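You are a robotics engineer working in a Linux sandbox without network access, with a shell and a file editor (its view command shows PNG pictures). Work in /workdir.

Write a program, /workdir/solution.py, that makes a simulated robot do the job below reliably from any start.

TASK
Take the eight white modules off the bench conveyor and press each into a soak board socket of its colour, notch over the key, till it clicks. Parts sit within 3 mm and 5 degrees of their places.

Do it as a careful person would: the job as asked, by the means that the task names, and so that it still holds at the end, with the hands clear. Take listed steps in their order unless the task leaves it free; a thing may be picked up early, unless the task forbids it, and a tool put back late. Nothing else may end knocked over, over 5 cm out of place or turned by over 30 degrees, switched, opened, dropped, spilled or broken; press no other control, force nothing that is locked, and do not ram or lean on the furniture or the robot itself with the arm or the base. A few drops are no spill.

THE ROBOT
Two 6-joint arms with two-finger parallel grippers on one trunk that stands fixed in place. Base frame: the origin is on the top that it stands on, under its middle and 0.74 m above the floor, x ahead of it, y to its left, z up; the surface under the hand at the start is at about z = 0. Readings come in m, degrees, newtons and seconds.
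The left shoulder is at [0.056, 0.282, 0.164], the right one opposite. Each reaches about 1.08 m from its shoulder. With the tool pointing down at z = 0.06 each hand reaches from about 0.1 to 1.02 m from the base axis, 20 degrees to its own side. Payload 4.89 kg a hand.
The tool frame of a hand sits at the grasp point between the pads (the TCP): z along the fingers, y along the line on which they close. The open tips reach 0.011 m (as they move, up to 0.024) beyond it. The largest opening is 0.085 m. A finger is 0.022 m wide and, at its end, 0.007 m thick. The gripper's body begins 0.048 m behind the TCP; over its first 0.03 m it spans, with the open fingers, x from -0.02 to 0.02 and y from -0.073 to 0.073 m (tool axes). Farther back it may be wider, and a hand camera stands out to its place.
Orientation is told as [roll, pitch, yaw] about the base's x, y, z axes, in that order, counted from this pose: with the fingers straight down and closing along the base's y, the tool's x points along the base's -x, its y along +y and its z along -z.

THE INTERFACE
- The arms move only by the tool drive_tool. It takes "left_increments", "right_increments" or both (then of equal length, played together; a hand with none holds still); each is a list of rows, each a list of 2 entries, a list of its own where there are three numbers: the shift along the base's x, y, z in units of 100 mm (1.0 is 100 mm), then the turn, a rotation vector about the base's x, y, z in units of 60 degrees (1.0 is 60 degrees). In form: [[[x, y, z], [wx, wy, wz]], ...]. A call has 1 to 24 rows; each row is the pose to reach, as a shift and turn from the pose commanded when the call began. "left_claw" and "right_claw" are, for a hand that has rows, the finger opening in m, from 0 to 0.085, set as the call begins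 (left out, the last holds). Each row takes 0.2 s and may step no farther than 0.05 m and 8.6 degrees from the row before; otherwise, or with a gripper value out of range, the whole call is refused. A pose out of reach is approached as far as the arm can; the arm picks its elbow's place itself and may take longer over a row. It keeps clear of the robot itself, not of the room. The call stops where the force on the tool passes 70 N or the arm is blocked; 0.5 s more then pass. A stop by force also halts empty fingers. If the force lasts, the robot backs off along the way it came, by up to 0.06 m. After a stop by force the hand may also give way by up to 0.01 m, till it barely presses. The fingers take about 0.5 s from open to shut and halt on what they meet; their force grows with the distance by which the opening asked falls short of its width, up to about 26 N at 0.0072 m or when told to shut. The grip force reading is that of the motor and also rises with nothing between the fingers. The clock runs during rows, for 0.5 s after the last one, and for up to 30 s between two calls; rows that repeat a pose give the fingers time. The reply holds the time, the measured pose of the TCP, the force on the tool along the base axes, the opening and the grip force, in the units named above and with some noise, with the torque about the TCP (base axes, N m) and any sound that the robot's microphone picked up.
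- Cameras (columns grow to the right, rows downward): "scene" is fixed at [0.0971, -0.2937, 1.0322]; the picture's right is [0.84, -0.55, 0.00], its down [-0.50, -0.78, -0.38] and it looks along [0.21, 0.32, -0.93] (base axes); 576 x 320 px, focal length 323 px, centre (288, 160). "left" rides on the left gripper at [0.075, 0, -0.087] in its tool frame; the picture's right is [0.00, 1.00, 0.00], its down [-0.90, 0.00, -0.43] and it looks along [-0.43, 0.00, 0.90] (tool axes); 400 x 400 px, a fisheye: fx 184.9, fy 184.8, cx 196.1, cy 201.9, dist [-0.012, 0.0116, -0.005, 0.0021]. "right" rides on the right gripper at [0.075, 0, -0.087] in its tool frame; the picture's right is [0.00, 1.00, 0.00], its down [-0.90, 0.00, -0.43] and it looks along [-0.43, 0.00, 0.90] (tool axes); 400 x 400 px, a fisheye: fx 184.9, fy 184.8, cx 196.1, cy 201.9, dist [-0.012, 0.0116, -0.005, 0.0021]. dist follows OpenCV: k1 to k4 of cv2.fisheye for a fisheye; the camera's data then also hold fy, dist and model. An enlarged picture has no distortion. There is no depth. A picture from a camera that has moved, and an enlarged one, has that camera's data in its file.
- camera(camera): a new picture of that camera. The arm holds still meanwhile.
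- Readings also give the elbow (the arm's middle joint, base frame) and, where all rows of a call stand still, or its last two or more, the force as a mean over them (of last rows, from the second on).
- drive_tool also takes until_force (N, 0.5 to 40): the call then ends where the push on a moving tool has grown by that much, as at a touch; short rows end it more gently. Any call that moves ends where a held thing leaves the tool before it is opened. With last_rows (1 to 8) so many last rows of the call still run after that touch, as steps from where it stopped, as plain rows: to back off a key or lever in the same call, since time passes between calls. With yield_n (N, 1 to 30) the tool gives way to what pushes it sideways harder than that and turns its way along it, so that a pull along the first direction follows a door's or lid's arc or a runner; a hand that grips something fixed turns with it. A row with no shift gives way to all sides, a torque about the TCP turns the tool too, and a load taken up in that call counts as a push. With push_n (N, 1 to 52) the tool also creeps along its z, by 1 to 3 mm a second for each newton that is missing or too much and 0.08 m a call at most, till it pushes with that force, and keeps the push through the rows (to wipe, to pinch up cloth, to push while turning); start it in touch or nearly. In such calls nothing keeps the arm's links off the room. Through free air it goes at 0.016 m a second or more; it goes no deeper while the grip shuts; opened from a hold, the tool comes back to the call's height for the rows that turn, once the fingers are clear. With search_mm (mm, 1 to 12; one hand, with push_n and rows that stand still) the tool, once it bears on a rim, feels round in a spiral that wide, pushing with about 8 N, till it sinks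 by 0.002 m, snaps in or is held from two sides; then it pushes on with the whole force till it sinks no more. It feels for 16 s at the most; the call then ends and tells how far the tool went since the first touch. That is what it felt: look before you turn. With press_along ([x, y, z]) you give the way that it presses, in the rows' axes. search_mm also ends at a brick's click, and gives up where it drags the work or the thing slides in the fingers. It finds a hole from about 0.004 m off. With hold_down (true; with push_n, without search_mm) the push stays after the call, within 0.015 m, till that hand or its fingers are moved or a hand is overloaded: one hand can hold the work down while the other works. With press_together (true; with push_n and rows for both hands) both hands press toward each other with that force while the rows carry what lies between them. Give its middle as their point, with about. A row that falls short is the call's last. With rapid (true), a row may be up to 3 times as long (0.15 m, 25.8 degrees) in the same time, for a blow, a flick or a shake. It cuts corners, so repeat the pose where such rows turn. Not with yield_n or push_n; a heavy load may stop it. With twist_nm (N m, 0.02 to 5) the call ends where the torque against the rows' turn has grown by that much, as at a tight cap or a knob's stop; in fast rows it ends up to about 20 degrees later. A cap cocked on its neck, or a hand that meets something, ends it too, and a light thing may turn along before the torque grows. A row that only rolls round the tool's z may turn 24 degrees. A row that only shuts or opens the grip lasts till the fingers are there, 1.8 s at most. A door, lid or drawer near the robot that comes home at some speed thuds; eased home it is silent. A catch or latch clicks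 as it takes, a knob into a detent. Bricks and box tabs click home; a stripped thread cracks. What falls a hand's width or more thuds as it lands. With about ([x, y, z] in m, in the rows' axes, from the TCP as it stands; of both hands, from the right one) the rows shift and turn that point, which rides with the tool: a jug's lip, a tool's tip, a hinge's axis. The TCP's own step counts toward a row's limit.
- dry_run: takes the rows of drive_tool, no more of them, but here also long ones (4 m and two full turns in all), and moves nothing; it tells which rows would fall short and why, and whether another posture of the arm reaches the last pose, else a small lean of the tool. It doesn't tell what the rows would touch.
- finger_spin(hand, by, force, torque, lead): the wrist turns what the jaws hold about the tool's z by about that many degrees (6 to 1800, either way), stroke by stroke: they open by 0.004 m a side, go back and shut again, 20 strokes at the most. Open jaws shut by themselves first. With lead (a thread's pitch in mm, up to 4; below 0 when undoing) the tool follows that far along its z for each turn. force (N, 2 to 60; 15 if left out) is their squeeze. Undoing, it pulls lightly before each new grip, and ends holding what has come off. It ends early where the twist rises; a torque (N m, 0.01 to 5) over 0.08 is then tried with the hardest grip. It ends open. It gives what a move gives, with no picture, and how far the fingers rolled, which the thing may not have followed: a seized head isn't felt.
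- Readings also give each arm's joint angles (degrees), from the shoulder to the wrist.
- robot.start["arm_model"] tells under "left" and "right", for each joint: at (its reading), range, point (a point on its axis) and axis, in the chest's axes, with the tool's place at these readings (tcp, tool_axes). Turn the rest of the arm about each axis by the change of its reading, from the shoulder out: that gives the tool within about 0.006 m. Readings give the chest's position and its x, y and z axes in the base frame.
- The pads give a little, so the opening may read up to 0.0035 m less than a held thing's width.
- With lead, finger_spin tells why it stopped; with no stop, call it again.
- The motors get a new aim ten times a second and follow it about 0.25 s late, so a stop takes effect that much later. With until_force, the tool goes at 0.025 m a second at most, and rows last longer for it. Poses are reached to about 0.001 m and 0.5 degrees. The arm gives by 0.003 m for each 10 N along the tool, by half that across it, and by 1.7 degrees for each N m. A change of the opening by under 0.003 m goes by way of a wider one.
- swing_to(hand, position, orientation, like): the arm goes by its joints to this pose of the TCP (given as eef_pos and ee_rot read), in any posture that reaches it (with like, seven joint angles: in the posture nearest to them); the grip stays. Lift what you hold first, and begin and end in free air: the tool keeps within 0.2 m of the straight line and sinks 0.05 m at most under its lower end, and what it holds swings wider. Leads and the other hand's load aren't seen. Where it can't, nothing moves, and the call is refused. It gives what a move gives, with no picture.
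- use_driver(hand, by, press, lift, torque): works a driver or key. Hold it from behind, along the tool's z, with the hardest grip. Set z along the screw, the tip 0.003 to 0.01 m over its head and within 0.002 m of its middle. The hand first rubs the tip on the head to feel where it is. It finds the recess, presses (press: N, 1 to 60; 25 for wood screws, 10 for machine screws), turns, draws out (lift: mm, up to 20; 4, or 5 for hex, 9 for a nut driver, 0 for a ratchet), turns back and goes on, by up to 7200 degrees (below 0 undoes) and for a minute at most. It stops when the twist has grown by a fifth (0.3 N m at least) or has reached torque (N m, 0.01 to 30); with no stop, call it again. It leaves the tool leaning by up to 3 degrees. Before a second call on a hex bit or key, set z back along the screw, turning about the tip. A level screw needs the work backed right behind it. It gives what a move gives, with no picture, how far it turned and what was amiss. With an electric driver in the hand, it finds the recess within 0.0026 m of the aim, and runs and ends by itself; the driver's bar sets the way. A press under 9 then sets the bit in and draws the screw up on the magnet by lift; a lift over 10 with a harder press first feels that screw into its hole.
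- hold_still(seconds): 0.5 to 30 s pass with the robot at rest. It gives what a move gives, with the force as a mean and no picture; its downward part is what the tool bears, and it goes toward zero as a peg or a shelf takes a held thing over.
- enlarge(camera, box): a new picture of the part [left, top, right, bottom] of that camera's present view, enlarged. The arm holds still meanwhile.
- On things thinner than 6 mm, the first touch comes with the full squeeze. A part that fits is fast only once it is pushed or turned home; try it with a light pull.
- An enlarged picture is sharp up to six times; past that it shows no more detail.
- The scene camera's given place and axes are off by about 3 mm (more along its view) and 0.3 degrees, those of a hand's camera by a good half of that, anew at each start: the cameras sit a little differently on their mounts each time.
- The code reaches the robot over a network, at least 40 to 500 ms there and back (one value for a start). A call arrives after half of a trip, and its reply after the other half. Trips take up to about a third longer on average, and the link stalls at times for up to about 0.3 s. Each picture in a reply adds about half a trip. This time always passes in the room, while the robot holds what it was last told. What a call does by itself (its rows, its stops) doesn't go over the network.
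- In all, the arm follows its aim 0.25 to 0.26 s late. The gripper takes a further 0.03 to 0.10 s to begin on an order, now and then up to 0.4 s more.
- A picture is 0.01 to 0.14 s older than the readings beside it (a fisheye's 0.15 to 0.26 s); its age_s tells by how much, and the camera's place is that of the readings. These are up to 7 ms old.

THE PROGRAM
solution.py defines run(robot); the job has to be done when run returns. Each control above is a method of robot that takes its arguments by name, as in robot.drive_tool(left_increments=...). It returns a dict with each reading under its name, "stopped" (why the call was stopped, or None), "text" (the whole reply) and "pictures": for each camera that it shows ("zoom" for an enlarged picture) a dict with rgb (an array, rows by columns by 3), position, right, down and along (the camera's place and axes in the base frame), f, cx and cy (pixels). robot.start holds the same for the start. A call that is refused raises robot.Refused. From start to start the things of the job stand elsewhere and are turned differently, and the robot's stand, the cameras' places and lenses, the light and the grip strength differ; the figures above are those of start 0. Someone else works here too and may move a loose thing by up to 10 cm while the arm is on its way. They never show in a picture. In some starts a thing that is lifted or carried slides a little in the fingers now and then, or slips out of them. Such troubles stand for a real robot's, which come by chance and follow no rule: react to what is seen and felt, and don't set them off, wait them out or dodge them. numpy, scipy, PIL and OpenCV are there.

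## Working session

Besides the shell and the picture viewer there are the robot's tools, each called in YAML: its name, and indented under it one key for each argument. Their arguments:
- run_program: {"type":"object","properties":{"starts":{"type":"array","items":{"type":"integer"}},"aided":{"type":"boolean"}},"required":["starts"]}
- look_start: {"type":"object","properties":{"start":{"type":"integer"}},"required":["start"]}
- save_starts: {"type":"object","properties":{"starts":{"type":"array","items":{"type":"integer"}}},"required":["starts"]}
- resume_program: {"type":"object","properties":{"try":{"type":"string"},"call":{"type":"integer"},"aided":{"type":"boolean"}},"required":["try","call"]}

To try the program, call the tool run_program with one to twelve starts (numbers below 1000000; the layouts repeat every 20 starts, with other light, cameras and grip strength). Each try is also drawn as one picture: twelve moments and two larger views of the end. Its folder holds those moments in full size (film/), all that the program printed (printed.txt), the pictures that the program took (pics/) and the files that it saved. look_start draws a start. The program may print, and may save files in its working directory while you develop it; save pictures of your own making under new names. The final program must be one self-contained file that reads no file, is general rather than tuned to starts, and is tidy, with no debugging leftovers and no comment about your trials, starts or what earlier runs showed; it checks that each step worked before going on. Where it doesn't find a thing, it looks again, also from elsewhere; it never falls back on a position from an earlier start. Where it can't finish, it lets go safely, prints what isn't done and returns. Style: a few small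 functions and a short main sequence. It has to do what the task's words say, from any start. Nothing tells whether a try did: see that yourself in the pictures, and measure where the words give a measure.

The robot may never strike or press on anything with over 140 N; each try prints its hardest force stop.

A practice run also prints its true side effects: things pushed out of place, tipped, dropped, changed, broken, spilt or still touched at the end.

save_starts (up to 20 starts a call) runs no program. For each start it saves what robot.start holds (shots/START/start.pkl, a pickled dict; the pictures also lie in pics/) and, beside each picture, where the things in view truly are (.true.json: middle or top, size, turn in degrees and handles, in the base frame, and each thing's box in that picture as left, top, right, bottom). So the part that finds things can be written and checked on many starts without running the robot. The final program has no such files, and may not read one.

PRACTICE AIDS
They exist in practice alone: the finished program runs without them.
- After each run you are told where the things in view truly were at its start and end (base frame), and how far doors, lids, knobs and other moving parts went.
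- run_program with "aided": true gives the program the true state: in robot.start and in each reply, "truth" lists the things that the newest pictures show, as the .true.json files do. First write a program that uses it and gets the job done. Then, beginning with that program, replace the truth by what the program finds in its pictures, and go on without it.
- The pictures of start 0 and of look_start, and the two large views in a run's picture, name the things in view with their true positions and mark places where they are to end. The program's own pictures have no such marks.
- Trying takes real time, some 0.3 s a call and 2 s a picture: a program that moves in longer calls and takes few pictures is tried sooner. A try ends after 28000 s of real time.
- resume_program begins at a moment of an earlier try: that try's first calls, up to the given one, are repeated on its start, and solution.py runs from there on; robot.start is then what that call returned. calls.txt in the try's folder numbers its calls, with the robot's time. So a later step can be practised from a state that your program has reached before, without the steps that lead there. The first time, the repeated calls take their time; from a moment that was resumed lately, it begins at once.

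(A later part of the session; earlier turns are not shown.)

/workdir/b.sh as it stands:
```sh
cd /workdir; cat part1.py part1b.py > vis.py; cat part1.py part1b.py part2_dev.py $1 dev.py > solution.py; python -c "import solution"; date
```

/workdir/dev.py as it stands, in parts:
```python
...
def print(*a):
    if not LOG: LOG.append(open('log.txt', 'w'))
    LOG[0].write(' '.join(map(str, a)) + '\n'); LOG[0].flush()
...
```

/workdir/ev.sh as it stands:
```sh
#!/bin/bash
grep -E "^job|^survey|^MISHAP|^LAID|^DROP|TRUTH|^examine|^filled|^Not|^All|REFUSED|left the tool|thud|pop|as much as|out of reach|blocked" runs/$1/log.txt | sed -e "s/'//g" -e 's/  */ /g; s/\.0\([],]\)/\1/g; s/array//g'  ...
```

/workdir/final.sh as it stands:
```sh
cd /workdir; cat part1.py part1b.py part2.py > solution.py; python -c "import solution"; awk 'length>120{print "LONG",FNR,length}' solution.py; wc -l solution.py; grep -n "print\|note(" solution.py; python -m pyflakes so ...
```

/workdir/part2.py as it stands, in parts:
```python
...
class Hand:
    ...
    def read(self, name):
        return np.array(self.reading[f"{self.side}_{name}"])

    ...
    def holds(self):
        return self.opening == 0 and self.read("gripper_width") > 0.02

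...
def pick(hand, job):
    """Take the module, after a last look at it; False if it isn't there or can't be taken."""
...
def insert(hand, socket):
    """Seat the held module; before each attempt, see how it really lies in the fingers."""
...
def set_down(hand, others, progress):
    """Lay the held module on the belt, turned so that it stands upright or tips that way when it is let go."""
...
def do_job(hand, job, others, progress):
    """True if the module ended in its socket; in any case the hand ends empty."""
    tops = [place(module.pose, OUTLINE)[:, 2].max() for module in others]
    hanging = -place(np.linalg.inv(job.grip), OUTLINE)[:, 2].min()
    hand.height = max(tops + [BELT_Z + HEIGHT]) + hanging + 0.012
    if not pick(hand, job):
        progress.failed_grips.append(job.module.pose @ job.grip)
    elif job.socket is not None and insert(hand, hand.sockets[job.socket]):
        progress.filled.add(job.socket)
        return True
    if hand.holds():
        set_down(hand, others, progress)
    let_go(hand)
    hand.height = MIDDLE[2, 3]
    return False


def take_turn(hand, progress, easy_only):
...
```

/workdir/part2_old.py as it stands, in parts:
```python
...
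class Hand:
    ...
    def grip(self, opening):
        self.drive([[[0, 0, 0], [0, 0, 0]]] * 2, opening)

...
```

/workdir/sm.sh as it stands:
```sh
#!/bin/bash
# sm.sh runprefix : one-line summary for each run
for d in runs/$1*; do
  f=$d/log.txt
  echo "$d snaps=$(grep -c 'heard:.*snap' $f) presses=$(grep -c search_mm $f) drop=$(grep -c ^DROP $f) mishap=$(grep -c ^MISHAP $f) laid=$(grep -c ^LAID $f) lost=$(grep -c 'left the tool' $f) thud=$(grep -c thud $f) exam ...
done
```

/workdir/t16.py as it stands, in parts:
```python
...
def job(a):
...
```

View /workdir/runs/016_start524/film.png

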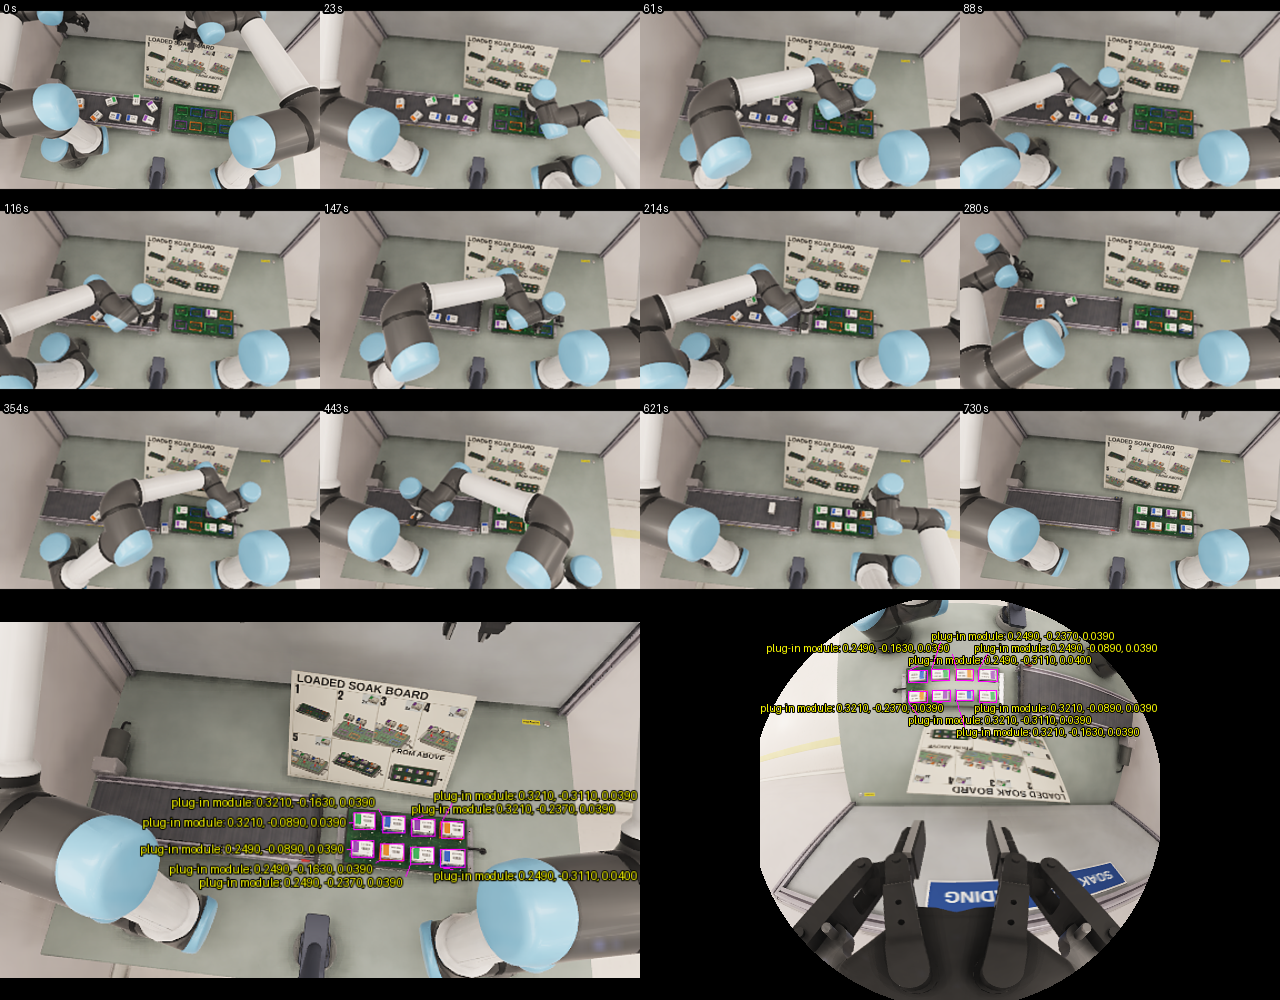

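```bash
cd /workdir && ls runs/016_start524/pics | grep png | tr '\n' ' ' | cut -c1-2200; echo; cat runs/016_start524/pics/$(ls runs/016_start524/pics | grep json | sed -n 20p) | head -c 600; echo; sed -n '60,150p' runs/016_start524/calls.txt | awk '{printf "%s:%s:%s ", $1,$2,substr($4,1,3)}'
```

```text
000_left.png 000_right.png 000_scene.png 010_right.png 013_zoom.png 014_zoom.png 019_zoom.png 020_zoom.png 025_zoom.png 026_zoom.png 035_left.png 038_zoom.png 039_zoom.png 044_zoom.png 045_zoom.png 050_zoom.png 051_zoom.png 060_left.png 064_left.png 069_zoom.png 078_zoom.png 085_zoom.png 092_zoom.png 100_zoom.png 110_zoom.png 116_zoom.png 130_left.png 134_left.png 139_zoom.png 147_zoom.png 153_zoom.png 159_zoom.png 172_left.png 175_left.png 178_left.png 181_left.png 185_zoom.png 191_zoom.png 204_left.png 208_left.png 211_left.png 214_left.png 218_zoom.png 221_left.png 224_left.png 228_left.png 231_left.png 234_left.png 237_left.png 240_left.png 246_zoom.png 250_zoom.png 255_zoom.png 261_zoom.png 270_zoom.png 276_zoom.png 285_zoom.png 293_zoom.png 303_zoom.png 314_right.png 317_right.png 320_right.png 323_right.png 327_zoom.png 330_right.png 333_right.png 336_right.png 340_right.png 343_right.png 346_right.png 350_right.png 356_zoom.png 360_zoom.png 364_zoom.png 371_zoom.png 378_zoom.png 383_zoom.png 390_zoom.png 404_right.png 407_right.png 411_right.png 414_right.png 417_right.png 420_right.png 423_right.png 426_right.png 429_right.png 432_right.png 436_right.png 442_zoom.png 446_zoom.png 450_zoom.png 456_zoom.png 464_zoom.png 470_zoom.png 493_right.png 496_right.png 499_right.png 502_right.png 505_right.png 508_right.png 511_right.png 515_right.png 518_right.png 521_right.png 525_right.png 529_zoom.png 534_zoom.png 538_zoom.png 559_right.png 567_zoom.png 574_zoom.png 579_zoom.png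 

{"position": [0.2746, 0.0191, 0.2179], "right": [-0.6368, 0.7699, 0.0428], "down": [0.7315, 0.5857, 0.3489], "along": [0.2436, 0.2535, -0.9362], "f": 918.2, "cx": 200.4, "cy": 188.8, "age_s": 0.171}
60:92.4:dri 61:92.5:dry 62:95.4:dri 63:95.6:enl 64:98.3:dri 65:99.2:dri 66:102.8:dri 67:104.1:dri 68:105.1:dri 69:105.3:enl 70:105.7:dry 71:105.8:dry 72:106.7:dri 73:106.8:dry 74:109.8:dri 75:110.0:enl 76:111.3:dri 77:113.0:dri 78:114.7:dri 79:115.8:dri 80:115.9:dry 81:117.8:dri 82:117.9:enl 83:120.3:dri 84:121.2:dri 85:122.0:dri 86:122.9:dri 87:126.5:dri 88:127.8:dri 89:128.8:dri 90:129.0:enl 91:129.4:dry 92:129.5:dry 93:130.3:dri 94:130.5:dry 95:134.6:dri 96:134.7:enl 97:136.0:dri 98:137.7:dri 99:139.0:dri 100:141.0:dri 101:142.9:dri 102:143.0:dry 103:147.3:dri 104:148.7:dri 105:149.8:dri 106:149.9:dry 107:154.2:dri 108:154.3:cam 109:154.8:dry 110:157.2:dri 111:157.4:cam 112:157.8:dry 113:158.0:dry 114:158.1:dry 115:160.6:dri 116:160.7:enl 117:162.1:dri 118:163.8:dri 119:165.0:dri 120:166.1:dri 121:166.2:dry 122:171.0:dri 123:171.2:enl 124:174.0:dri 125:180.3:dri 126:181.5:dri 127:182.6:dri 128:182.7:enl 129:183.1:dry 130:183.2:dry 131:184.1:dri 132:184.2:dry 133:187.8:dri 134:188.0:enl 135:189.4:dri 136:191.0:dri 137:192.3:dri 138:193.3:dri 139:193.5:dry 140:196.5:dri 141:197.9:dri 142:199.0:dri 143:199.1:dry 144:203.6:dri 145:203.7:cam 146:204.1:dry 147:206.5:dri 148:206.7:cam 149:207.1:dry 150:208.7:dri 
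```

```bash
cd /workdir && cat > sheet.py <<'E'
import sys,cv2,numpy as np,glob
run,cols,size=sys.argv[1],int(sys.argv[2]),int(sys.argv[3])
ims=[]
for n in sys.argv[4].split(','):
    f=glob.glob(f'runs/{run}/pics/{int(n):03d}_*.png')[0]
    im=cv2.imread(f); s=size/max(im.shape[:2]); im=cv2.resize(im,None,fx=s,fy=s,interpolation=cv2.INTER_AREA)
    c=np.zeros((size,size,3),np.uint8); c[:im.shape[0],:im.shape[1]]=im[:size,:size]
    cv2.putText(c,n,(4,16),0,0.55,(0,255,255),2); ims.append(c)
while len(ims)%cols: ims.append(np.zeros_like(ims[0]))
cv2.imwrite('v/a.png',np.vstack([np.hstack(ims[i:i+cols]) for i in range(0,len(ims),cols)]))
E
python sheet.py 016_start524 5 250 116,130,134,139,147,153,159,172,185,191,218,246,327,356,442,456,529,567,574,579
```

```text
(no output)
```

View /workdir/v/a.png

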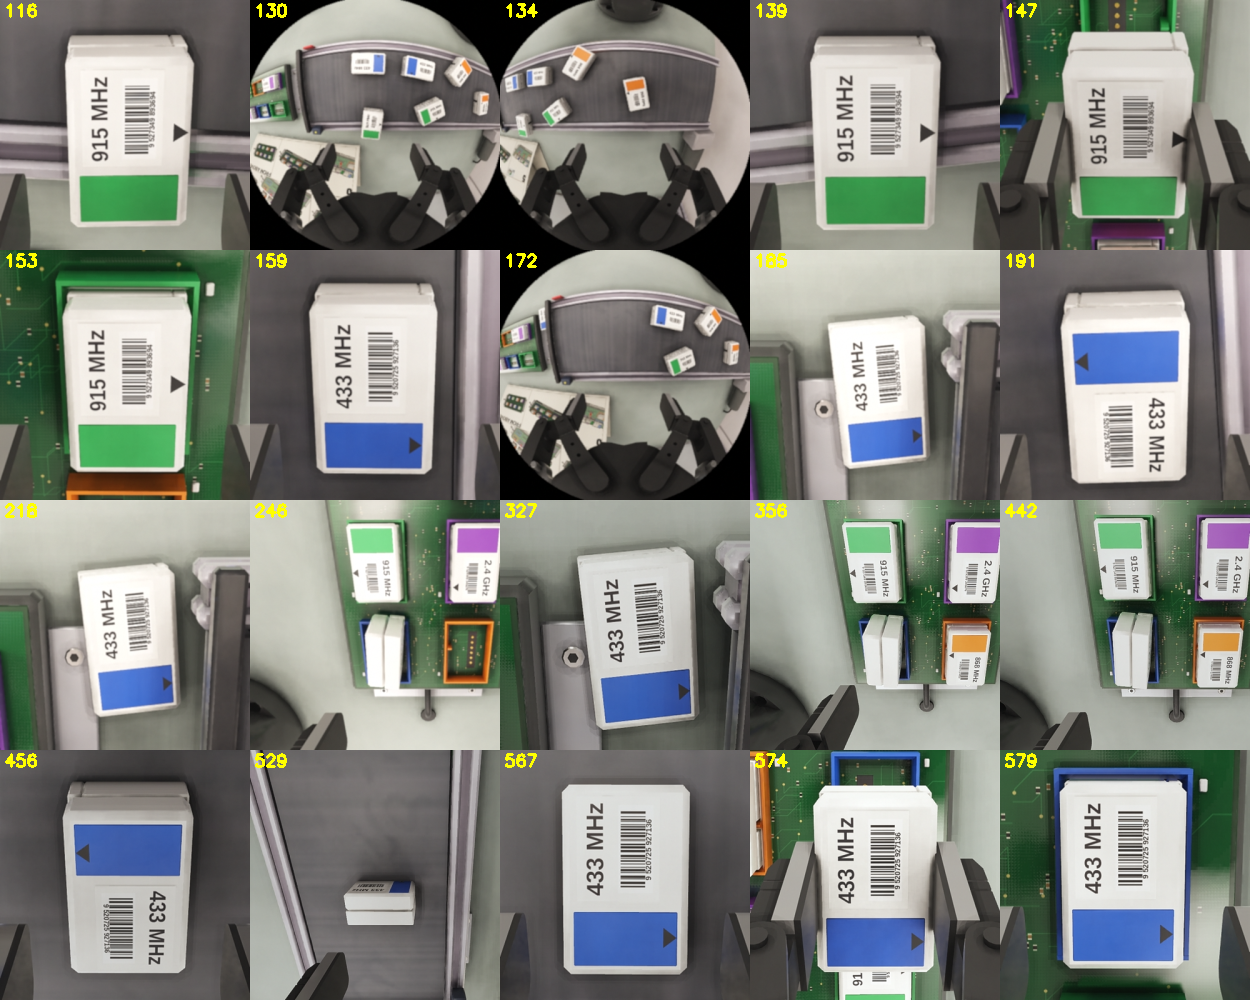

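```bash
cd /workdir && tail -22 runs/016_start524/calls.txt | awk '{printf "%s:%s:%s ", $1,$2,substr($4,1,3)}'; cp solution.py final_v1.py; cat > solution.py <<'E'
def run(robot):
    print(robot.start["text"][-900:])
E
```

```text
514:698.0:dry 515:698.2:dry 516:698.3:dry 517:699.8:dri 518:700.9:dri 519:701.0:enl 520:702.2:dri 521:703.9:dri 522:705.2:dri 523:706.2:dri 524:706.4:dry 525:710.6:dri 526:710.8:enl 527:713.8:dri 528:717.5:dri 529:718.8:dri 530:719.8:dri 531:720.0:enl 532:721.2:dri 533:721.3:dry 534:726.2:dri 535:730.2:dri 
```

resume_program:
  try: "016_start524"
  call: 528

```text
start 524: the program ran to its end; ended at 718 s after 0 calls; force stops 0; side effects: soak module is still touched; picture: runs/017_start524/film.png
truly, at the start (base frame, m): plug-in module middle [0.324, 0.27, 0.061], turned 117.0 degrees; plug-in module middle [0.248, 0.237, 0.061], turned 84.0 degrees; plug-in module middle [0.249, 0.072, 0.061], turned -106.0 degrees; plug-in module middle [0.237, 0.328, 0.062], turned -36.0 degrees; plug-in module middle [0.319, 0.063, 0.061], turned -139.0 degrees; plug-in module middle [0.294, 0.423, 0.061], turned 12.0 degrees; plug-in module middle [0.345, 0.145, 0.063], turned -176.0 degrees; plug-in module middle [0.244, 0.153, 0.061], turned -92.0 degrees; leaflet middle [0.522, -0.09, 0.133], turned -94.0 degrees
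truly, at the end (base frame, m): plug-in module middle [0.321, -0.089, 0.039], turned -89.0 degrees; plug-in module middle [0.249, -0.311, 0.04], turned -90.0 degrees; plug-in module middle [0.249, -0.089, 0.039], turned -90.0 degrees; plug-in module middle [0.249, -0.163, 0.039], turned -90.0 degrees; plug-in module middle [0.321, -0.237, 0.039], turned -90.0 degrees; plug-in module middle [0.321, -0.311, 0.039], turned -90.0 degrees; plug-in module middle [0.249, -0.237, 0.039], turned -90.0 degrees; plug-in module middle [0.321, -0.163, 0.039], turned -90.0 degrees; leaflet middle [0.522, -0.09, 0.133], turned -94.0 degrees
08, 0.06, -0.08]
left_torque: [0.01, -0.01, 0.02]
left_gripper_width: 0.0461
left_grip_force: 0.1
left_joint angles: [12.4, 4.2, 0.0, 52.7, 56.9, 90.0, 12.4]
left_elbow: [0.0877, 0.4074, 0.5863]
right_eef_pos: [0.2489, -0.3072, 0.0611]
right_ee_rot: [0.0, 15.3, 90.1]
right_force: [0.5, 1.4, 0.7]
right_mean force: [-0.8, -0.33, 7.68]
right_torque: [-0.04, -0.01, -0.12]
right_gripper_width: 0.0339
right_grip_force: 33.7
right_joint angles: [11.9, -25.4, 0.0, 154.6, 125.9, 105.0, -77.8]
right_elbow: [-0.121, -0.4517, 0.5479]
right joints allow a turn about the tool's z of: [250.0, -90.0]
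the right tool went since the first touch: [0.0001, 0.0001, -0.0052]
chest position: [0.0001, -0.0, 0.164]
chest axes: [[1.0, 0.0, 0.0], [0.0, 1.0, 0.0], [0.0, 0.0, 1.0]]
heard: snap
stopped in row 4 (right hand): it sank and bears again, or is held from two sides; the commanded pose is now the measured one
```

```bash
cd /workdir && python - <<'E'
s=open('part2.py').read()
old='''    if not pick(hand, job):
        progress.failed_grips.append(job.module.pose @ job.grip)
    elif job.socket is not None and insert(hand, hand.sockets[job.socket]):
        progress.filled.add(job.socket)
        return True
    if hand.holds():
        set_down(hand, others, progress)
'''
new='''    if not pick(hand, job):
        print("A module wasn't at its place or couldn't be taken; looking again.")
        progress.failed_grips.append(job.module.pose @ job.grip)
    elif job.socket is not None and insert(hand, hand.sockets[job.socket]):
        progress.filled.add(job.socket)
        return True
    elif not hand.holds():
        print("A module left the fingers and isn't seated; looking for it.")
    if hand.holds():
        print("Laying a module on the belt for a new grip.")
        set_down(hand, others, progress)
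'''
assert s.count(old)==1
open('part2.py','w').write(s.replace(old,new))
E
bash final.sh 2>&1 | grep -v pyflakes; diff final_v1.py solution.py; cp solution.py final_v2.py
```

```text
863 solution.py
813:        print("A module wasn't at its place or couldn't be taken; looking again.")
819:        print("A module left the fingers and isn't seated; looking for it.")
821:        print("Laying a module on the belt for a new grip.")
843:        print("Not done: the soak board wasn't found, so no module was moved.")
845:        print(f"Not done: {len(empty)} of the sockets got no module ({', '.join(empty)}).")
847:        print("All eight modules are seated.")
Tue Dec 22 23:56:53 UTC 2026
812a813
>         print("A module wasn't at its place or couldn't be taken; looking again.")
816a818,819
>     elif not hand.holds():
>         print("A module left the fingers and isn't seated; looking for it.")
817a821
>         print("Laying a module on the belt for a new grip.")
```

run_program:
  starts: [1007,2008,3009,4010,5011,6012,7013,8014,9015,10016,11017,12018]

```text
start 1007: the program ran to its end; ended at 341 s after 268 calls; force stops 0; side effects: none; picture: runs/018_start1007/film.png
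truly, at the start (base frame, m): plug-in module middle [0.311, 0.176, 0.061], turned 179.0 degrees; plug-in module middle [0.248, 0.464, 0.061], turned -159.0 degrees; plug-in module middle [0.251, 0.067, 0.061], turned 127.0 degrees; plug-in module middle [0.314, 0.323, 0.061], turned -61.0 degrees; plug-in module middle [0.32, 0.109, 0.061], turned -95.0 degrees; plug-in module middle [0.217, 0.387, 0.063], turned -29.0 degrees; plug-in module middle [0.293, 0.229, 0.061], turned -175.0 degrees; plug-in module middle [0.243, 0.165, 0.061], turned -96.0 degrees; leaflet middle [0.523, -0.141, 0.133], turned -73.0 degrees
truly, at the end (base frame, m): plug-in module middle [0.321, -0.089, 0.039], turned -90.0 degrees; plug-in module middle [0.321, -0.163, 0.039], turned -90.0 degrees; plug-in module middle [0.321, -0.237, 0.039], turned -90.0 degrees; plug-in module middle [0.321, -0.311, 0.039], turned -90.0 degrees; plug-in module middle [0.249, -0.089, 0.039], turned -90.0 degrees; plug-in module middle [0.249, -0.163, 0.039], turned -90.0 degrees; plug-in module middle [0.249, -0.237, 0.039], turned -90.0 degrees; plug-in module middle [0.249, -0.311, 0.039], turned -90.0 degrees
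Laying a module on the belt for a new grip.
All eight modules are seated.

start 2008: the program ran to its end; ended at 1516 s after 1059 calls; force stops 0; side effects: none; picture: runs/018_start2008/film.png
truly, at the start (base frame, m): plug-in module middle [0.324, 0.163, 0.061], turned -78.0 degrees; plug-in module middle [0.263, 0.353, 0.061], turned 12.0 degrees; plug-in module middle [0.263, 0.078, 0.061], turned -91.0 degrees; plug-in module middle [0.286, 0.447, 0.061], turned 51.0 degrees; plug-in module middle [0.344, 0.081, 0.063], turned 65.0 degrees; plug-in module middle [0.33, 0.363, 0.061], turned 82.0 degrees; plug-in module middle [0.276, 0.287, 0.061], turned -17.0 degrees; plug-in module middle [0.244, 0.206, 0.062], turned -32.0 degrees; leaflet middle [0.554, -0.091, 0.133], turned -92.0 degrees
truly, at the end (base frame, m): plug-in module middle [0.249, -0.237, 0.039], turned -90.0 degrees; plug-in module middle [0.321, -0.163, 0.039], turned -90.0 degrees; plug-in module middle [0.108, -0.1, 0.017], turned -67.0 degrees; plug-in module middle [0.249, -0.163, 0.039], turned -90.0 degrees; plug-in module middle [0.321, -0.237, 0.039], turned -90.0 degrees; plug-in module middle [0.321, -0.311, 0.039], turned -90.0 degrees; plug-in module middle [0.321, -0.089, 0.039], turned -90.0 degrees; plug-in module middle [0.249, -0.311, 0.039], turned -90.0 degrees
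A module left the fingers and isn't seated; looking for it.
A module left the fingers and isn't seated; looking for it.
A module left the fingers and isn't seated; looking for it.
Laying a module on the belt for a new grip.
A module left the fingers and isn't seated; looking for it.
A module left the fingers and isn't seated; looking for it.
A module left the fingers and isn't seated; looking for it.
A module left the fingers and isn't seated; looking for it.
Laying a module on the belt for a new grip.
A module left the fingers and isn't seated; looking for it.
Not done: 1 of the sockets got no module (purple).

start 3009: the program ran to its end; ended at 310 s after 230 calls; force stops 0; side effects: none; picture: runs/018_start3009/film.png
truly, at the start (base frame, m): plug-in module middle [0.291, 0.126, 0.061], turned -180.0 degrees; plug-in module middle [0.242, 0.19, 0.061], turned 80.0 degrees; plug-in module middle [0.253, 0.299, 0.061], turned -120.0 degrees; plug-in module middle [0.33, 0.284, 0.061], turned -90.0 degrees; plug-in module middle [0.295, 0.03, 0.061], turned -129.0 degrees; plug-in module middle [0.269, 0.395, 0.061], turned 21.0 degrees; plug-in module middle [0.337, 0.224, 0.062], turned -1.0 degrees; plug-in module middle [0.348, 0.379, 0.063], turned -128.0 degrees; leaflet middle [0.56, -0.141, 0.133], turned -75.0 degrees
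truly, at the end (base frame, m): plug-in module middle [0.249, -0.287, 0.039], turned -90.0 degrees; plug-in module middle [0.249, -0.361, 0.039], turned -90.0 degrees; plug-in module middle [0.249, -0.139, 0.039], turned -90.0 degrees; plug-in module middle [0.321, -0.361, 0.039], turned -90.0 degrees; plug-in module middle [0.321, -0.287, 0.039], turned -90.0 degrees; plug-in module middle [0.249, -0.213, 0.039], turned -90.0 degrees; plug-in module middle [0.321, -0.139, 0.039], turned -90.0 degrees; plug-in module middle [0.321, -0.213, 0.039], turned -90.0 degrees
All eight modules are seated.

start 4010: the program ran to its end; ended at 321 s after 238 calls; force stops 0; side effects: none; picture: runs/018_start4010/film.png
truly, at the start (base frame, m): plug-in module middle [0.352, 0.212, 0.063], turned 148.0 degrees; plug-in module middle [0.275, 0.211, 0.061], turned -138.0 degrees; plug-in module middle [0.234, 0.115, 0.062], turned -142.0 degrees; plug-in module middle [0.329, 0.485, 0.062], turned 20.0 degrees; plug-in module middle [0.304, 0.125, 0.061], turned -98.0 degrees; plug-in module middle [0.25, 0.29, 0.061], turned -19.0 degrees; plug-in module middle [0.278, 0.365, 0.061], turned 16.0 degrees; plug-in module middle [0.237, 0.474, 0.061], turned -95.0 degrees; leaflet middle [0.533, 0.05, 0.133], turned -85.0 degrees
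truly, at the end (base frame, m): plug-in module middle [0.249, -0.187, 0.039], turned -90.0 degrees; plug-in module middle [0.249, -0.261, 0.039], turned -90.0 degrees; plug-in module middle [0.321, -0.187, 0.039], turned -90.0 degrees; plug-in module middle [0.249, -0.113, 0.039], turned -90.0 degrees; plug-in module middle [0.249, -0.039, 0.039], turned -90.0 degrees; plug-in module middle [0.321, -0.261, 0.039], turned -90.0 degrees; plug-in module middle [0.321, -0.039, 0.039], turned -90.0 degrees; plug-in module middle [0.321, -0.113, 0.039], turned -90.0 degrees
All eight modules are seated.

start 5011: the program ran to its end; ended at 338 s after 213 calls; force stops 0; side effects: none; picture: runs/018_start5011/film.png
truly, at the start (base frame, m): plug-in module middle [0.333, 0.14, 0.062], turned 28.0 degrees; plug-in module middle [0.253, 0.164, 0.061], turned 85.0 degrees; plug-in module middle [0.294, -0.019, 0.061], turned 177.0 degrees; plug-in module middle [0.341, 0.061, 0.062], turned -65.0 degrees; plug-in module middle [0.304, 0.243, 0.061], turned 114.0 degrees; plug-in module middle [0.224, 0.295, 0.063], turned 103.0 degrees; plug-in module middle [0.293, 0.37, 0.061], turned 172.0 degrees; plug-in module middle [0.231, 0.051, 0.062], turned 5.0 degrees; leaflet middle [0.582, -0.083, 0.133], turned -97.0 degrees
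truly, at the end (base frame, m): plug-in module middle [0.249, -0.337, 0.039], turned -90.0 degrees; plug-in module middle [0.321, -0.263, 0.039], turned -90.0 degrees; plug-in module middle [0.321, -0.337, 0.039], turned -90.0 degrees; plug-in module middle [0.249, -0.263, 0.039], turned -90.0 degrees; plug-in module middle [0.249, -0.189, 0.039], turned -90.0 degrees; plug-in module middle [0.321, -0.411, 0.039], turned -90.0 degrees; plug-in module middle [0.321, -0.189, 0.039], turned -90.0 degrees; plug-in module middle [0.249, -0.411, 0.039], turned -90.0 degrees
All eight modules are seated.

start 6012: the program ran to its end; ended at 327 s after 240 calls; force stops 0; side effects: none; picture: runs/018_start6012/film.png
truly, at the start (base frame, m): plug-in module middle [0.302, 0.11, 0.061], turned -117.0 degrees; plug-in module middle [0.348, 0.224, 0.063], turned -142.0 degrees; plug-in module middle [0.231, 0.167, 0.062], turned -2.0 degrees; plug-in module middle [0.323, 0.328, 0.061], turned -105.0 degrees; plug-in module middle [0.267, -0.026, 0.061], turned -74.0 degrees; plug-in module middle [0.279, 0.235, 0.061], turned 94.0 degrees; plug-in module middle [0.251, 0.339, 0.061], turned -42.0 degrees; plug-in module middle [0.236, 0.073, 0.062], turned -73.0 degrees; leaflet middle [0.582, -0.16, 0.133], turned -89.0 degrees
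truly, at the end (base frame, m): plug-in module middle [0.249, -0.337, 0.039], turned -90.0 degrees; plug-in module middle [0.321, -0.263, 0.039], turned -90.0 degrees; plug-in module middle [0.249, -0.189, 0.039], turned -90.0 degrees; plug-in module middle [0.321, -0.411, 0.039], turned -89.0 degrees; plug-in module middle [0.321, -0.337, 0.039], turned -90.0 degrees; plug-in module middle [0.249, -0.263, 0.039], turned -90.0 degrees; plug-in module middle [0.321, -0.189, 0.039], turned -90.0 degrees; plug-in module middle [0.249, -0.411, 0.039], turned -90.0 degrees
A module wasn't at its place or couldn't be taken; looking again.
All eight modules are seated.

start 7013: the program ran to its end; ended at 408 s after 247 calls; force stops 0; side effects: none; picture: runs/018_start7013/film.png
truly, at the start (base frame, m): plug-in module middle [0.337, 0.173, 0.062], turned -8.0 degrees; plug-in module middle [0.257, 0.267, 0.061], turned 106.0 degrees; plug-in module middle [0.253, 0.085, 0.061], turned -101.0 degrees; plug-in module middle [0.355, 0.387, 0.063], turned 64.0 degrees; plug-in module middle [0.334, 0.061, 0.062], turned 38.0 degrees; plug-in module middle [0.277, 0.378, 0.061], turned -144.0 degrees; plug-in module middle [0.329, 0.283, 0.062], turned -47.0 degrees; plug-in module middle [0.25, 0.18, 0.061], turned -105.0 degrees; leaflet middle [0.525, -0.072, 0.133], turned -91.0 degrees
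truly, at the end (base frame, m): plug-in module middle [0.249, -0.237, 0.039], turned -90.0 degrees; plug-in module middle [0.321, -0.163, 0.039], turned -90.0 degrees; plug-in module middle [0.321, -0.237, 0.039], turned -90.0 degrees; plug-in module middle [0.321, -0.311, 0.039], turned -90.0 degrees; plug-in module middle [0.249, -0.089, 0.039], turned -90.0 degrees; plug-in module middle [0.249, -0.163, 0.039], turned -90.0 degrees; plug-in module middle [0.321, -0.089, 0.039], turned -90.0 degrees; plug-in module middle [0.249, -0.311, 0.039], turned -90.0 degrees
Laying a module on the belt for a new grip.
All eight modules are seated.

start 8014: the program ran to its end; ended at 343 s after 233 calls; force stops 0; side effects: none; picture: runs/018_start8014/film.png
truly, at the start (base frame, m): plug-in module middle [0.274, 0.062, 0.061], turned 171.0 degrees; plug-in module middle [0.222, 0.133, 0.063], turned 172.0 degrees; plug-in module middle [0.274, -0.005, 0.061], turned 27.0 degrees; plug-in module middle [0.308, 0.23, 0.061], turned 38.0 degrees; plug-in module middle [0.355, 0.029, 0.063], turned 31.0 degrees; plug-in module middle [0.318, 0.338, 0.061], turned 164.0 degrees; plug-in module middle [0.23, 0.358, 0.062], turned -40.0 degrees; plug-in module middle [0.295, 0.155, 0.061], turned -177.0 degrees; leaflet middle [0.519, -0.066, 0.133], turned -88.0 degrees
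truly, at the end (base frame, m): plug-in module middle [0.249, -0.337, 0.039], turned -90.0 degrees; plug-in module middle [0.249, -0.411, 0.039], turned -90.0 degrees; plug-in module middle [0.321, -0.337, 0.039], turned -90.0 degrees; plug-in module middle [0.249, -0.263, 0.039], turned -90.0 degrees; plug-in module middle [0.249, -0.189, 0.039], turned -90.0 degrees; plug-in module middle [0.321, -0.411, 0.039], turned -90.0 degrees; plug-in module middle [0.321, -0.189, 0.039], turned -90.0 degrees; plug-in module middle [0.321, -0.263, 0.039], turned -90.0 degrees
All eight modules are seated.

start 9015: the program ran to its end; ended at 299 s after 217 calls; force stops 0; side effects: none; picture: runs/018_start9015/film.png
truly, at the start (base frame, m): plug-in module middle [0.264, 0.321, 0.061], turned 70.0 degrees; plug-in module middle [0.293, 0.082, 0.061], turned -161.0 degrees; plug-in module middle [0.251, -0.014, 0.061], turned -112.0 degrees; plug-in module middle [0.293, 0.228, 0.061], turned 120.0 degrees; plug-in module middle [0.331, 0.003, 0.061], turned -96.0 degrees; plug-in module middle [0.272, 0.158, 0.061], turned -165.0 degrees; plug-in module middle [0.358, 0.145, 0.063], turned 165.0 degrees; plug-in module middle [0.334, 0.32, 0.062], turned -114.0 degrees; leaflet middle [0.556, -0.122, 0.133], turned -82.0 degrees
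truly, at the end (base frame, m): plug-in module middle [0.321, -0.189, 0.039], turned -90.0 degrees; plug-in module middle [0.249, -0.411, 0.039], turned -90.0 degrees; plug-in module middle [0.321, -0.337, 0.039], turned -90.0 degrees; plug-in module middle [0.321, -0.411, 0.039], turned -90.0 degrees; plug-in module middle [0.249, -0.189, 0.039], turned -90.0 degrees; plug-in module middle [0.249, -0.263, 0.039], turned -90.0 degrees; plug-in module middle [0.249, -0.337, 0.039], turned -90.0 degrees; plug-in module middle [0.321, -0.263, 0.039], turned -90.0 degrees
All eight modules are seated.

start 10016: the program ran to its end; ended at 328 s after 248 calls; force stops 0; side effects: none; picture: runs/018_start10016/film.png
truly, at the start (base frame, m): plug-in module middle [0.232, 0.335, 0.062], turned 45.0 degrees; plug-in module middle [0.23, 0.119, 0.062], turned -38.0 degrees; plug-in module middle [0.284, -0.012, 0.061], turned -152.0 degrees; plug-in module middle [0.288, 0.218, 0.061], turned 88.0 degrees; plug-in module middle [0.313, 0.09, 0.061], turned -19.0 degrees; plug-in module middle [0.226, 0.255, 0.062], turned -88.0 degrees; plug-in module middle [0.353, 0.172, 0.063], turned -139.0 degrees; plug-in module middle [0.3, 0.299, 0.061], turned 96.0 degrees; leaflet middle [0.571, -0.105, 0.133], turned -88.0 degrees
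truly, at the end (base frame, m): plug-in module middle [0.321, -0.189, 0.039], turned -90.0 degrees; plug-in module middle [0.249, -0.411, 0.039], turned -90.0 degrees; plug-in module middle [0.321, -0.337, 0.039], turned -90.0 degrees; plug-in module middle [0.249, -0.263, 0.039], turned -90.0 degrees; plug-in module middle [0.249, -0.189, 0.039], turned -90.0 degrees; plug-in module middle [0.321, -0.411, 0.039], turned -90.0 degrees; plug-in module middle [0.249, -0.337, 0.039], turned -90.0 degrees; plug-in module middle [0.321, -0.263, 0.039], turned -90.0 degrees
A module left the fingers and isn't seated; looking for it.
All eight modules are seated.

start 11017: the program ran to its end; ended at 341 s after 249 calls; force stops 0; side effects: none; picture: runs/018_start11017/film.png
truly, at the start (base frame, m): plug-in module middle [0.339, 0.308, 0.062], turned 7.0 degrees; plug-in module middle [0.223, 0.345, 0.063], turned -88.0 degrees; plug-in module middle [0.228, -0.017, 0.063], turned 21.0 degrees; plug-in module middle [0.308, -0.031, 0.061], turned 156.0 degrees; plug-in module middle [0.274, 0.32, 0.061], turned 88.0 degrees; plug-in module middle [0.343, 0.066, 0.063], turned 1.0 degrees; plug-in module middle [0.264, 0.18, 0.061], turned 84.0 degrees; plug-in module middle [0.264, 0.106, 0.061], turned -125.0 degrees; leaflet middle [0.558, -0.265, 0.133], turned -99.0 degrees
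truly, at the end (base frame, m): plug-in module middle [0.321, -0.189, 0.039], turned -90.0 degrees; plug-in module middle [0.321, -0.263, 0.039], turned -90.0 degrees; plug-in module middle [0.321, -0.337, 0.039], turned -90.0 degrees; plug-in module middle [0.249, -0.263, 0.039], turned -90.0 degrees; plug-in module middle [0.249, -0.189, 0.039], turned -90.0 degrees; plug-in module middle [0.321, -0.411, 0.039], turned -90.0 degrees; plug-in module middle [0.249, -0.337, 0.039], turned -90.0 degrees; plug-in module middle [0.249, -0.411, 0.039], turned -90.0 degrees
A module wasn't at its place or couldn't be taken; looking again.
All eight modules are seated.

start 12018: the program ran to its end; ended at 335 s after 230 calls; force stops 0; side effects: none; picture: runs/018_start12018/film.png
truly, at the start (base frame, m): plug-in module middle [0.311, 0.172, 0.061], turned -85.0 degrees; plug-in module middle [0.232, 0.273, 0.062], turned 180.0 degrees; plug-in module middle [0.235, 0.108, 0.062], turned 125.0 degrees; plug-in module middle [0.297, 0.355, 0.061], turned 111.0 degrees; plug-in module middle [0.315, 0.076, 0.061], turned 78.0 degrees; plug-in module middle [0.229, 0.395, 0.062], turned 116.0 degrees; plug-in module middle [0.329, 0.266, 0.061], turned -78.0 degrees; plug-in module middle [0.247, 0.209, 0.061], turned -174.0 degrees; leaflet middle [0.505, -0.168, 0.133], turned -90.0 degrees
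truly, at the end (base frame, m): plug-in module middle [0.249, -0.237, 0.039], turned -90.0 degrees; plug-in module middle [0.321, -0.163, 0.039], turned -90.0 degrees; plug-in module middle [0.249, -0.089, 0.039], turned -90.0 degrees; plug-in module middle [0.321, -0.311, 0.039], turned -90.0 degrees; plug-in module middle [0.321, -0.237, 0.039], turned -90.0 degrees; plug-in module middle [0.249, -0.163, 0.039], turned -90.0 degrees; plug-in module middle [0.321, -0.089, 0.039], turned -90.0 degrees; plug-in module middle [0.249, -0.311, 0.039], turned -90.0 degrees
All eight modules are seated.
```

View /workdir/runs/018_start2008/film.png

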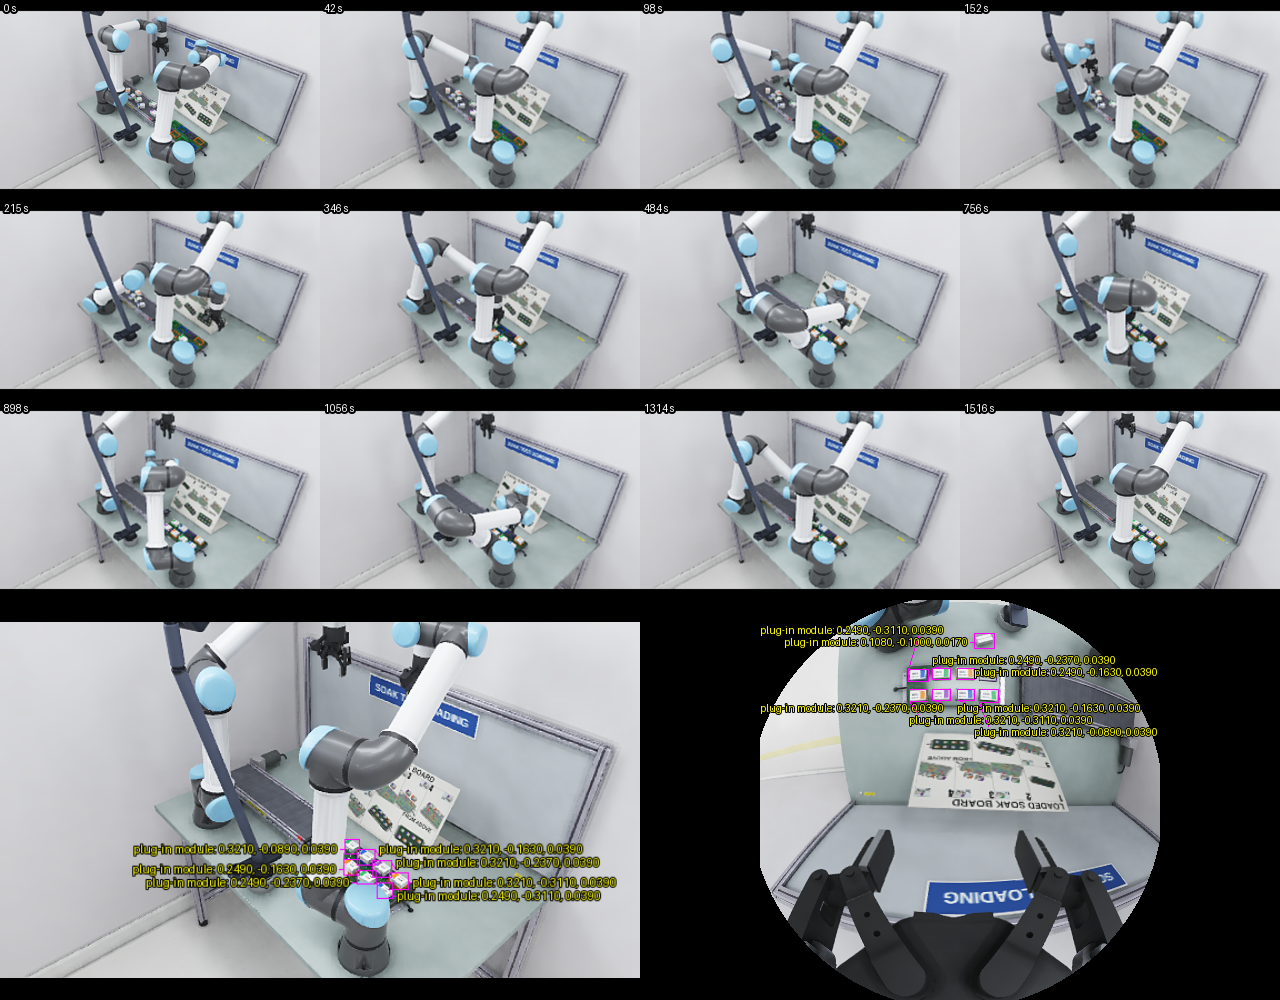

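```bash
cd /workdir && bash b.sh
```

```text
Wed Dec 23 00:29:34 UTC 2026
```

run_program:
  starts: [2008]

```text
start 2008: the program ran to its end; ended at 387 s after 291 calls; force stops 0; side effects: none; picture: runs/019_start2008/film.png
truly, at the start (base frame, m): plug-in module middle [0.324, 0.163, 0.061], turned -78.0 degrees; plug-in module middle [0.263, 0.353, 0.061], turned 12.0 degrees; plug-in module middle [0.263, 0.078, 0.061], turned -91.0 degrees; plug-in module middle [0.286, 0.447, 0.061], turned 51.0 degrees; plug-in module middle [0.344, 0.081, 0.063], turned 65.0 degrees; plug-in module middle [0.33, 0.363, 0.061], turned 82.0 degrees; plug-in module middle [0.276, 0.287, 0.061], turned -17.0 degrees; plug-in module middle [0.244, 0.206, 0.062], turned -32.0 degrees; leaflet middle [0.554, -0.091, 0.133], turned -92.0 degrees
truly, at the end (base frame, m): plug-in module middle [0.249, -0.237, 0.039], turned -90.0 degrees; plug-in module middle [0.321, -0.163, 0.039], turned -90.0 degrees; plug-in module middle [0.321, -0.237, 0.039], turned -90.0 degrees; plug-in module middle [0.321, -0.311, 0.039], turned -90.0 degrees; plug-in module middle [0.249, -0.089, 0.039], turned -90.0 degrees; plug-in module middle [0.249, -0.163, 0.039], turned -90.0 degrees; plug-in module middle [0.321, -0.089, 0.039], turned -90.0 degrees; plug-in module middle [0.249, -0.311, 0.039], turned -90.0 degrees
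```

```bash
cd /workdir && cp final_v2.py solution.py && ./sm.sh 019 && ./ev.sh 019_start2008 210 | grep -v ^job | cut -c1-210; python - <<'E'
import glob,json,os
import numpy as np
out=[]
for f in sorted(glob.glob('runs/018_start2008/pics/*_zoom.json'),key=lambda f:int(os.path.basename(f).split('_')[0])):
    d=json.load(open(f)); p=np.array(d['position']); a=np.array(d['along']); r=np.array(d['right']); dn=np.array(d['down'])
    n=int(os.path.basename(f).split('_')[0])
    if n<55: continue
    out.append(f"{n}:({p[0]*1000:.0f},{p[1]*1000:.0f},{p[2]*1000:.0f})f{d['f']:.0f}")
print(' '.join(out))
E
```

```text
runs/019_start2008 snaps=8 presses=8 drop=0 mishap=2 laid=1 lost=2 thud=0 examine=0 reach=0 UF=1 blocked=0 leant=0 refused=0 | All eight modules are seated.
survey [(orange, [286, 447, 74], 51, 0), (blue, [263, 353, 74], 12, 1), (blue, [244, 207, 75], -32, 2), (green, [324, 164, 74], -79, 3), (orange, [330, 362, 73], 82, 1), (purple, [263, 77, 74], -91, 1), (purple
151 t=198.0 l insert>travel>move p=[330.9 356.8 121.9] r=[0, 0, 80.8] F=[0.5, -0.2, 0.4] w=0.0001 stopped in row 3 (left hand): the held thing left the tool; the commanded pose is now the measured one
MISHAP
survey [(blue, [264, 353, 75], 12, 1), (orange, [287, 448, 75], 51, 0), (orange, [328, 359, 73], 83, 1), (purple, [344, 80, 75], 65, 2)]
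survey [(blue, [262, 353, 74], 12, 1), (orange, [325, 358, 73], 83, 1), (purple, [343, 80, 75], 65, 2)]
LAID
survey [(purple, [284, 158, 74], 90, 1)]
260 t=336.6 r travel>rise>move p=[285.2 158.4 123.6] r=[-0.3, -0.5, -89.8] F=[0.9, 0, -0.1] w=0.0 stopped in row 2 (right hand): the held thing left the tool; the commanded pose is now the measured one
MISHAP
survey [(purple, [289, 159, 74], 81, 1)]
All eight modules are seated.
67:(263,6,211)f906 96:(199,-64,251)f871 101:(285,11,247)f357 105:(169,-63,246)f358 110:(284,-140,248)f360 139:(308,244,209)f915 147:(250,-161,212)f711 154:(250,-157,185)f900 160:(186,248,216)f918 213:(179,252,212)f943 221:(250,-233,212)f711 227:(249,-235,187)f894 234:(201,314,210)f928 242:(320,-13,210)f711 249:(324,-12,187)f903 257:(320,287,209)f904 267:(322,-234,213)f711 274:(322,-237,188)f894 282:(241,392,212)f906 292:(250,-87,212)f711 298:(248,-88,188)f894 346:(204,253,210)f917 355:(315,-85,210)f711 360:(317,-85,185)f882 367:(306,11,210)f918 376:(240,-16,209)f711 383:(246,-14,187)f890 402:(209,-97,247)f969 432:(239,-14,184)f894 440:(241,-16,210)f711 450:(242,-17,212)f711 460:(241,-16,211)f701 514:(192,155,207)f903 521:(241,-15,210)f711 528:(248,-12,190)f900 548:(210,-97,248)f975 577:(241,-13,186)f894 584:(239,-15,209)f711 592:(242,-16,210)f711 599:(249,-14,188)f887 618:(209,-98,247)f972 647:(239,-14,183)f903 655:(240,-14,209)f711 664:(242,-14,210)f709 670:(246,-16,188)f890 689:(210,-96,246)f972 718:(239,-13,186)f915 725:(240,-13,210)f711 735:(241,-15,210)f709 743:(240,-16,212)f708 750:(247,-16,188)f888 770:(208,-98,245)f975 797:(289,-240,247)f396 801:(172,-314,249)f401 806:(289,-390,248)f401 813:(237,-13,183)f903 820:(242,-16,210)f711 831:(241,-14,209)f717 840:(240,-14,210)f708 892:(196,160,213)f931 899:(241,-16,213)f711 907:(241,-11,210)f700 917:(249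,-11,186)f876 940:(206,-94,214)f914 967:(249,-163,188)f903 976:(320,-310,210)f711 984:(320,-308,187)f892 1005:(197,-91,258)f875 1009:(284,-13,247)f344 1013:(168,-90,248)f350 1017:(284,-164,248)f343
```

```bash
cd /workdir && python sheet.py 018_start2008 5 250 67,96,101,367,376,383,402,432,440,450,460,514,521,528,548,577,584,592,599,618
```

```text
(no output)
```

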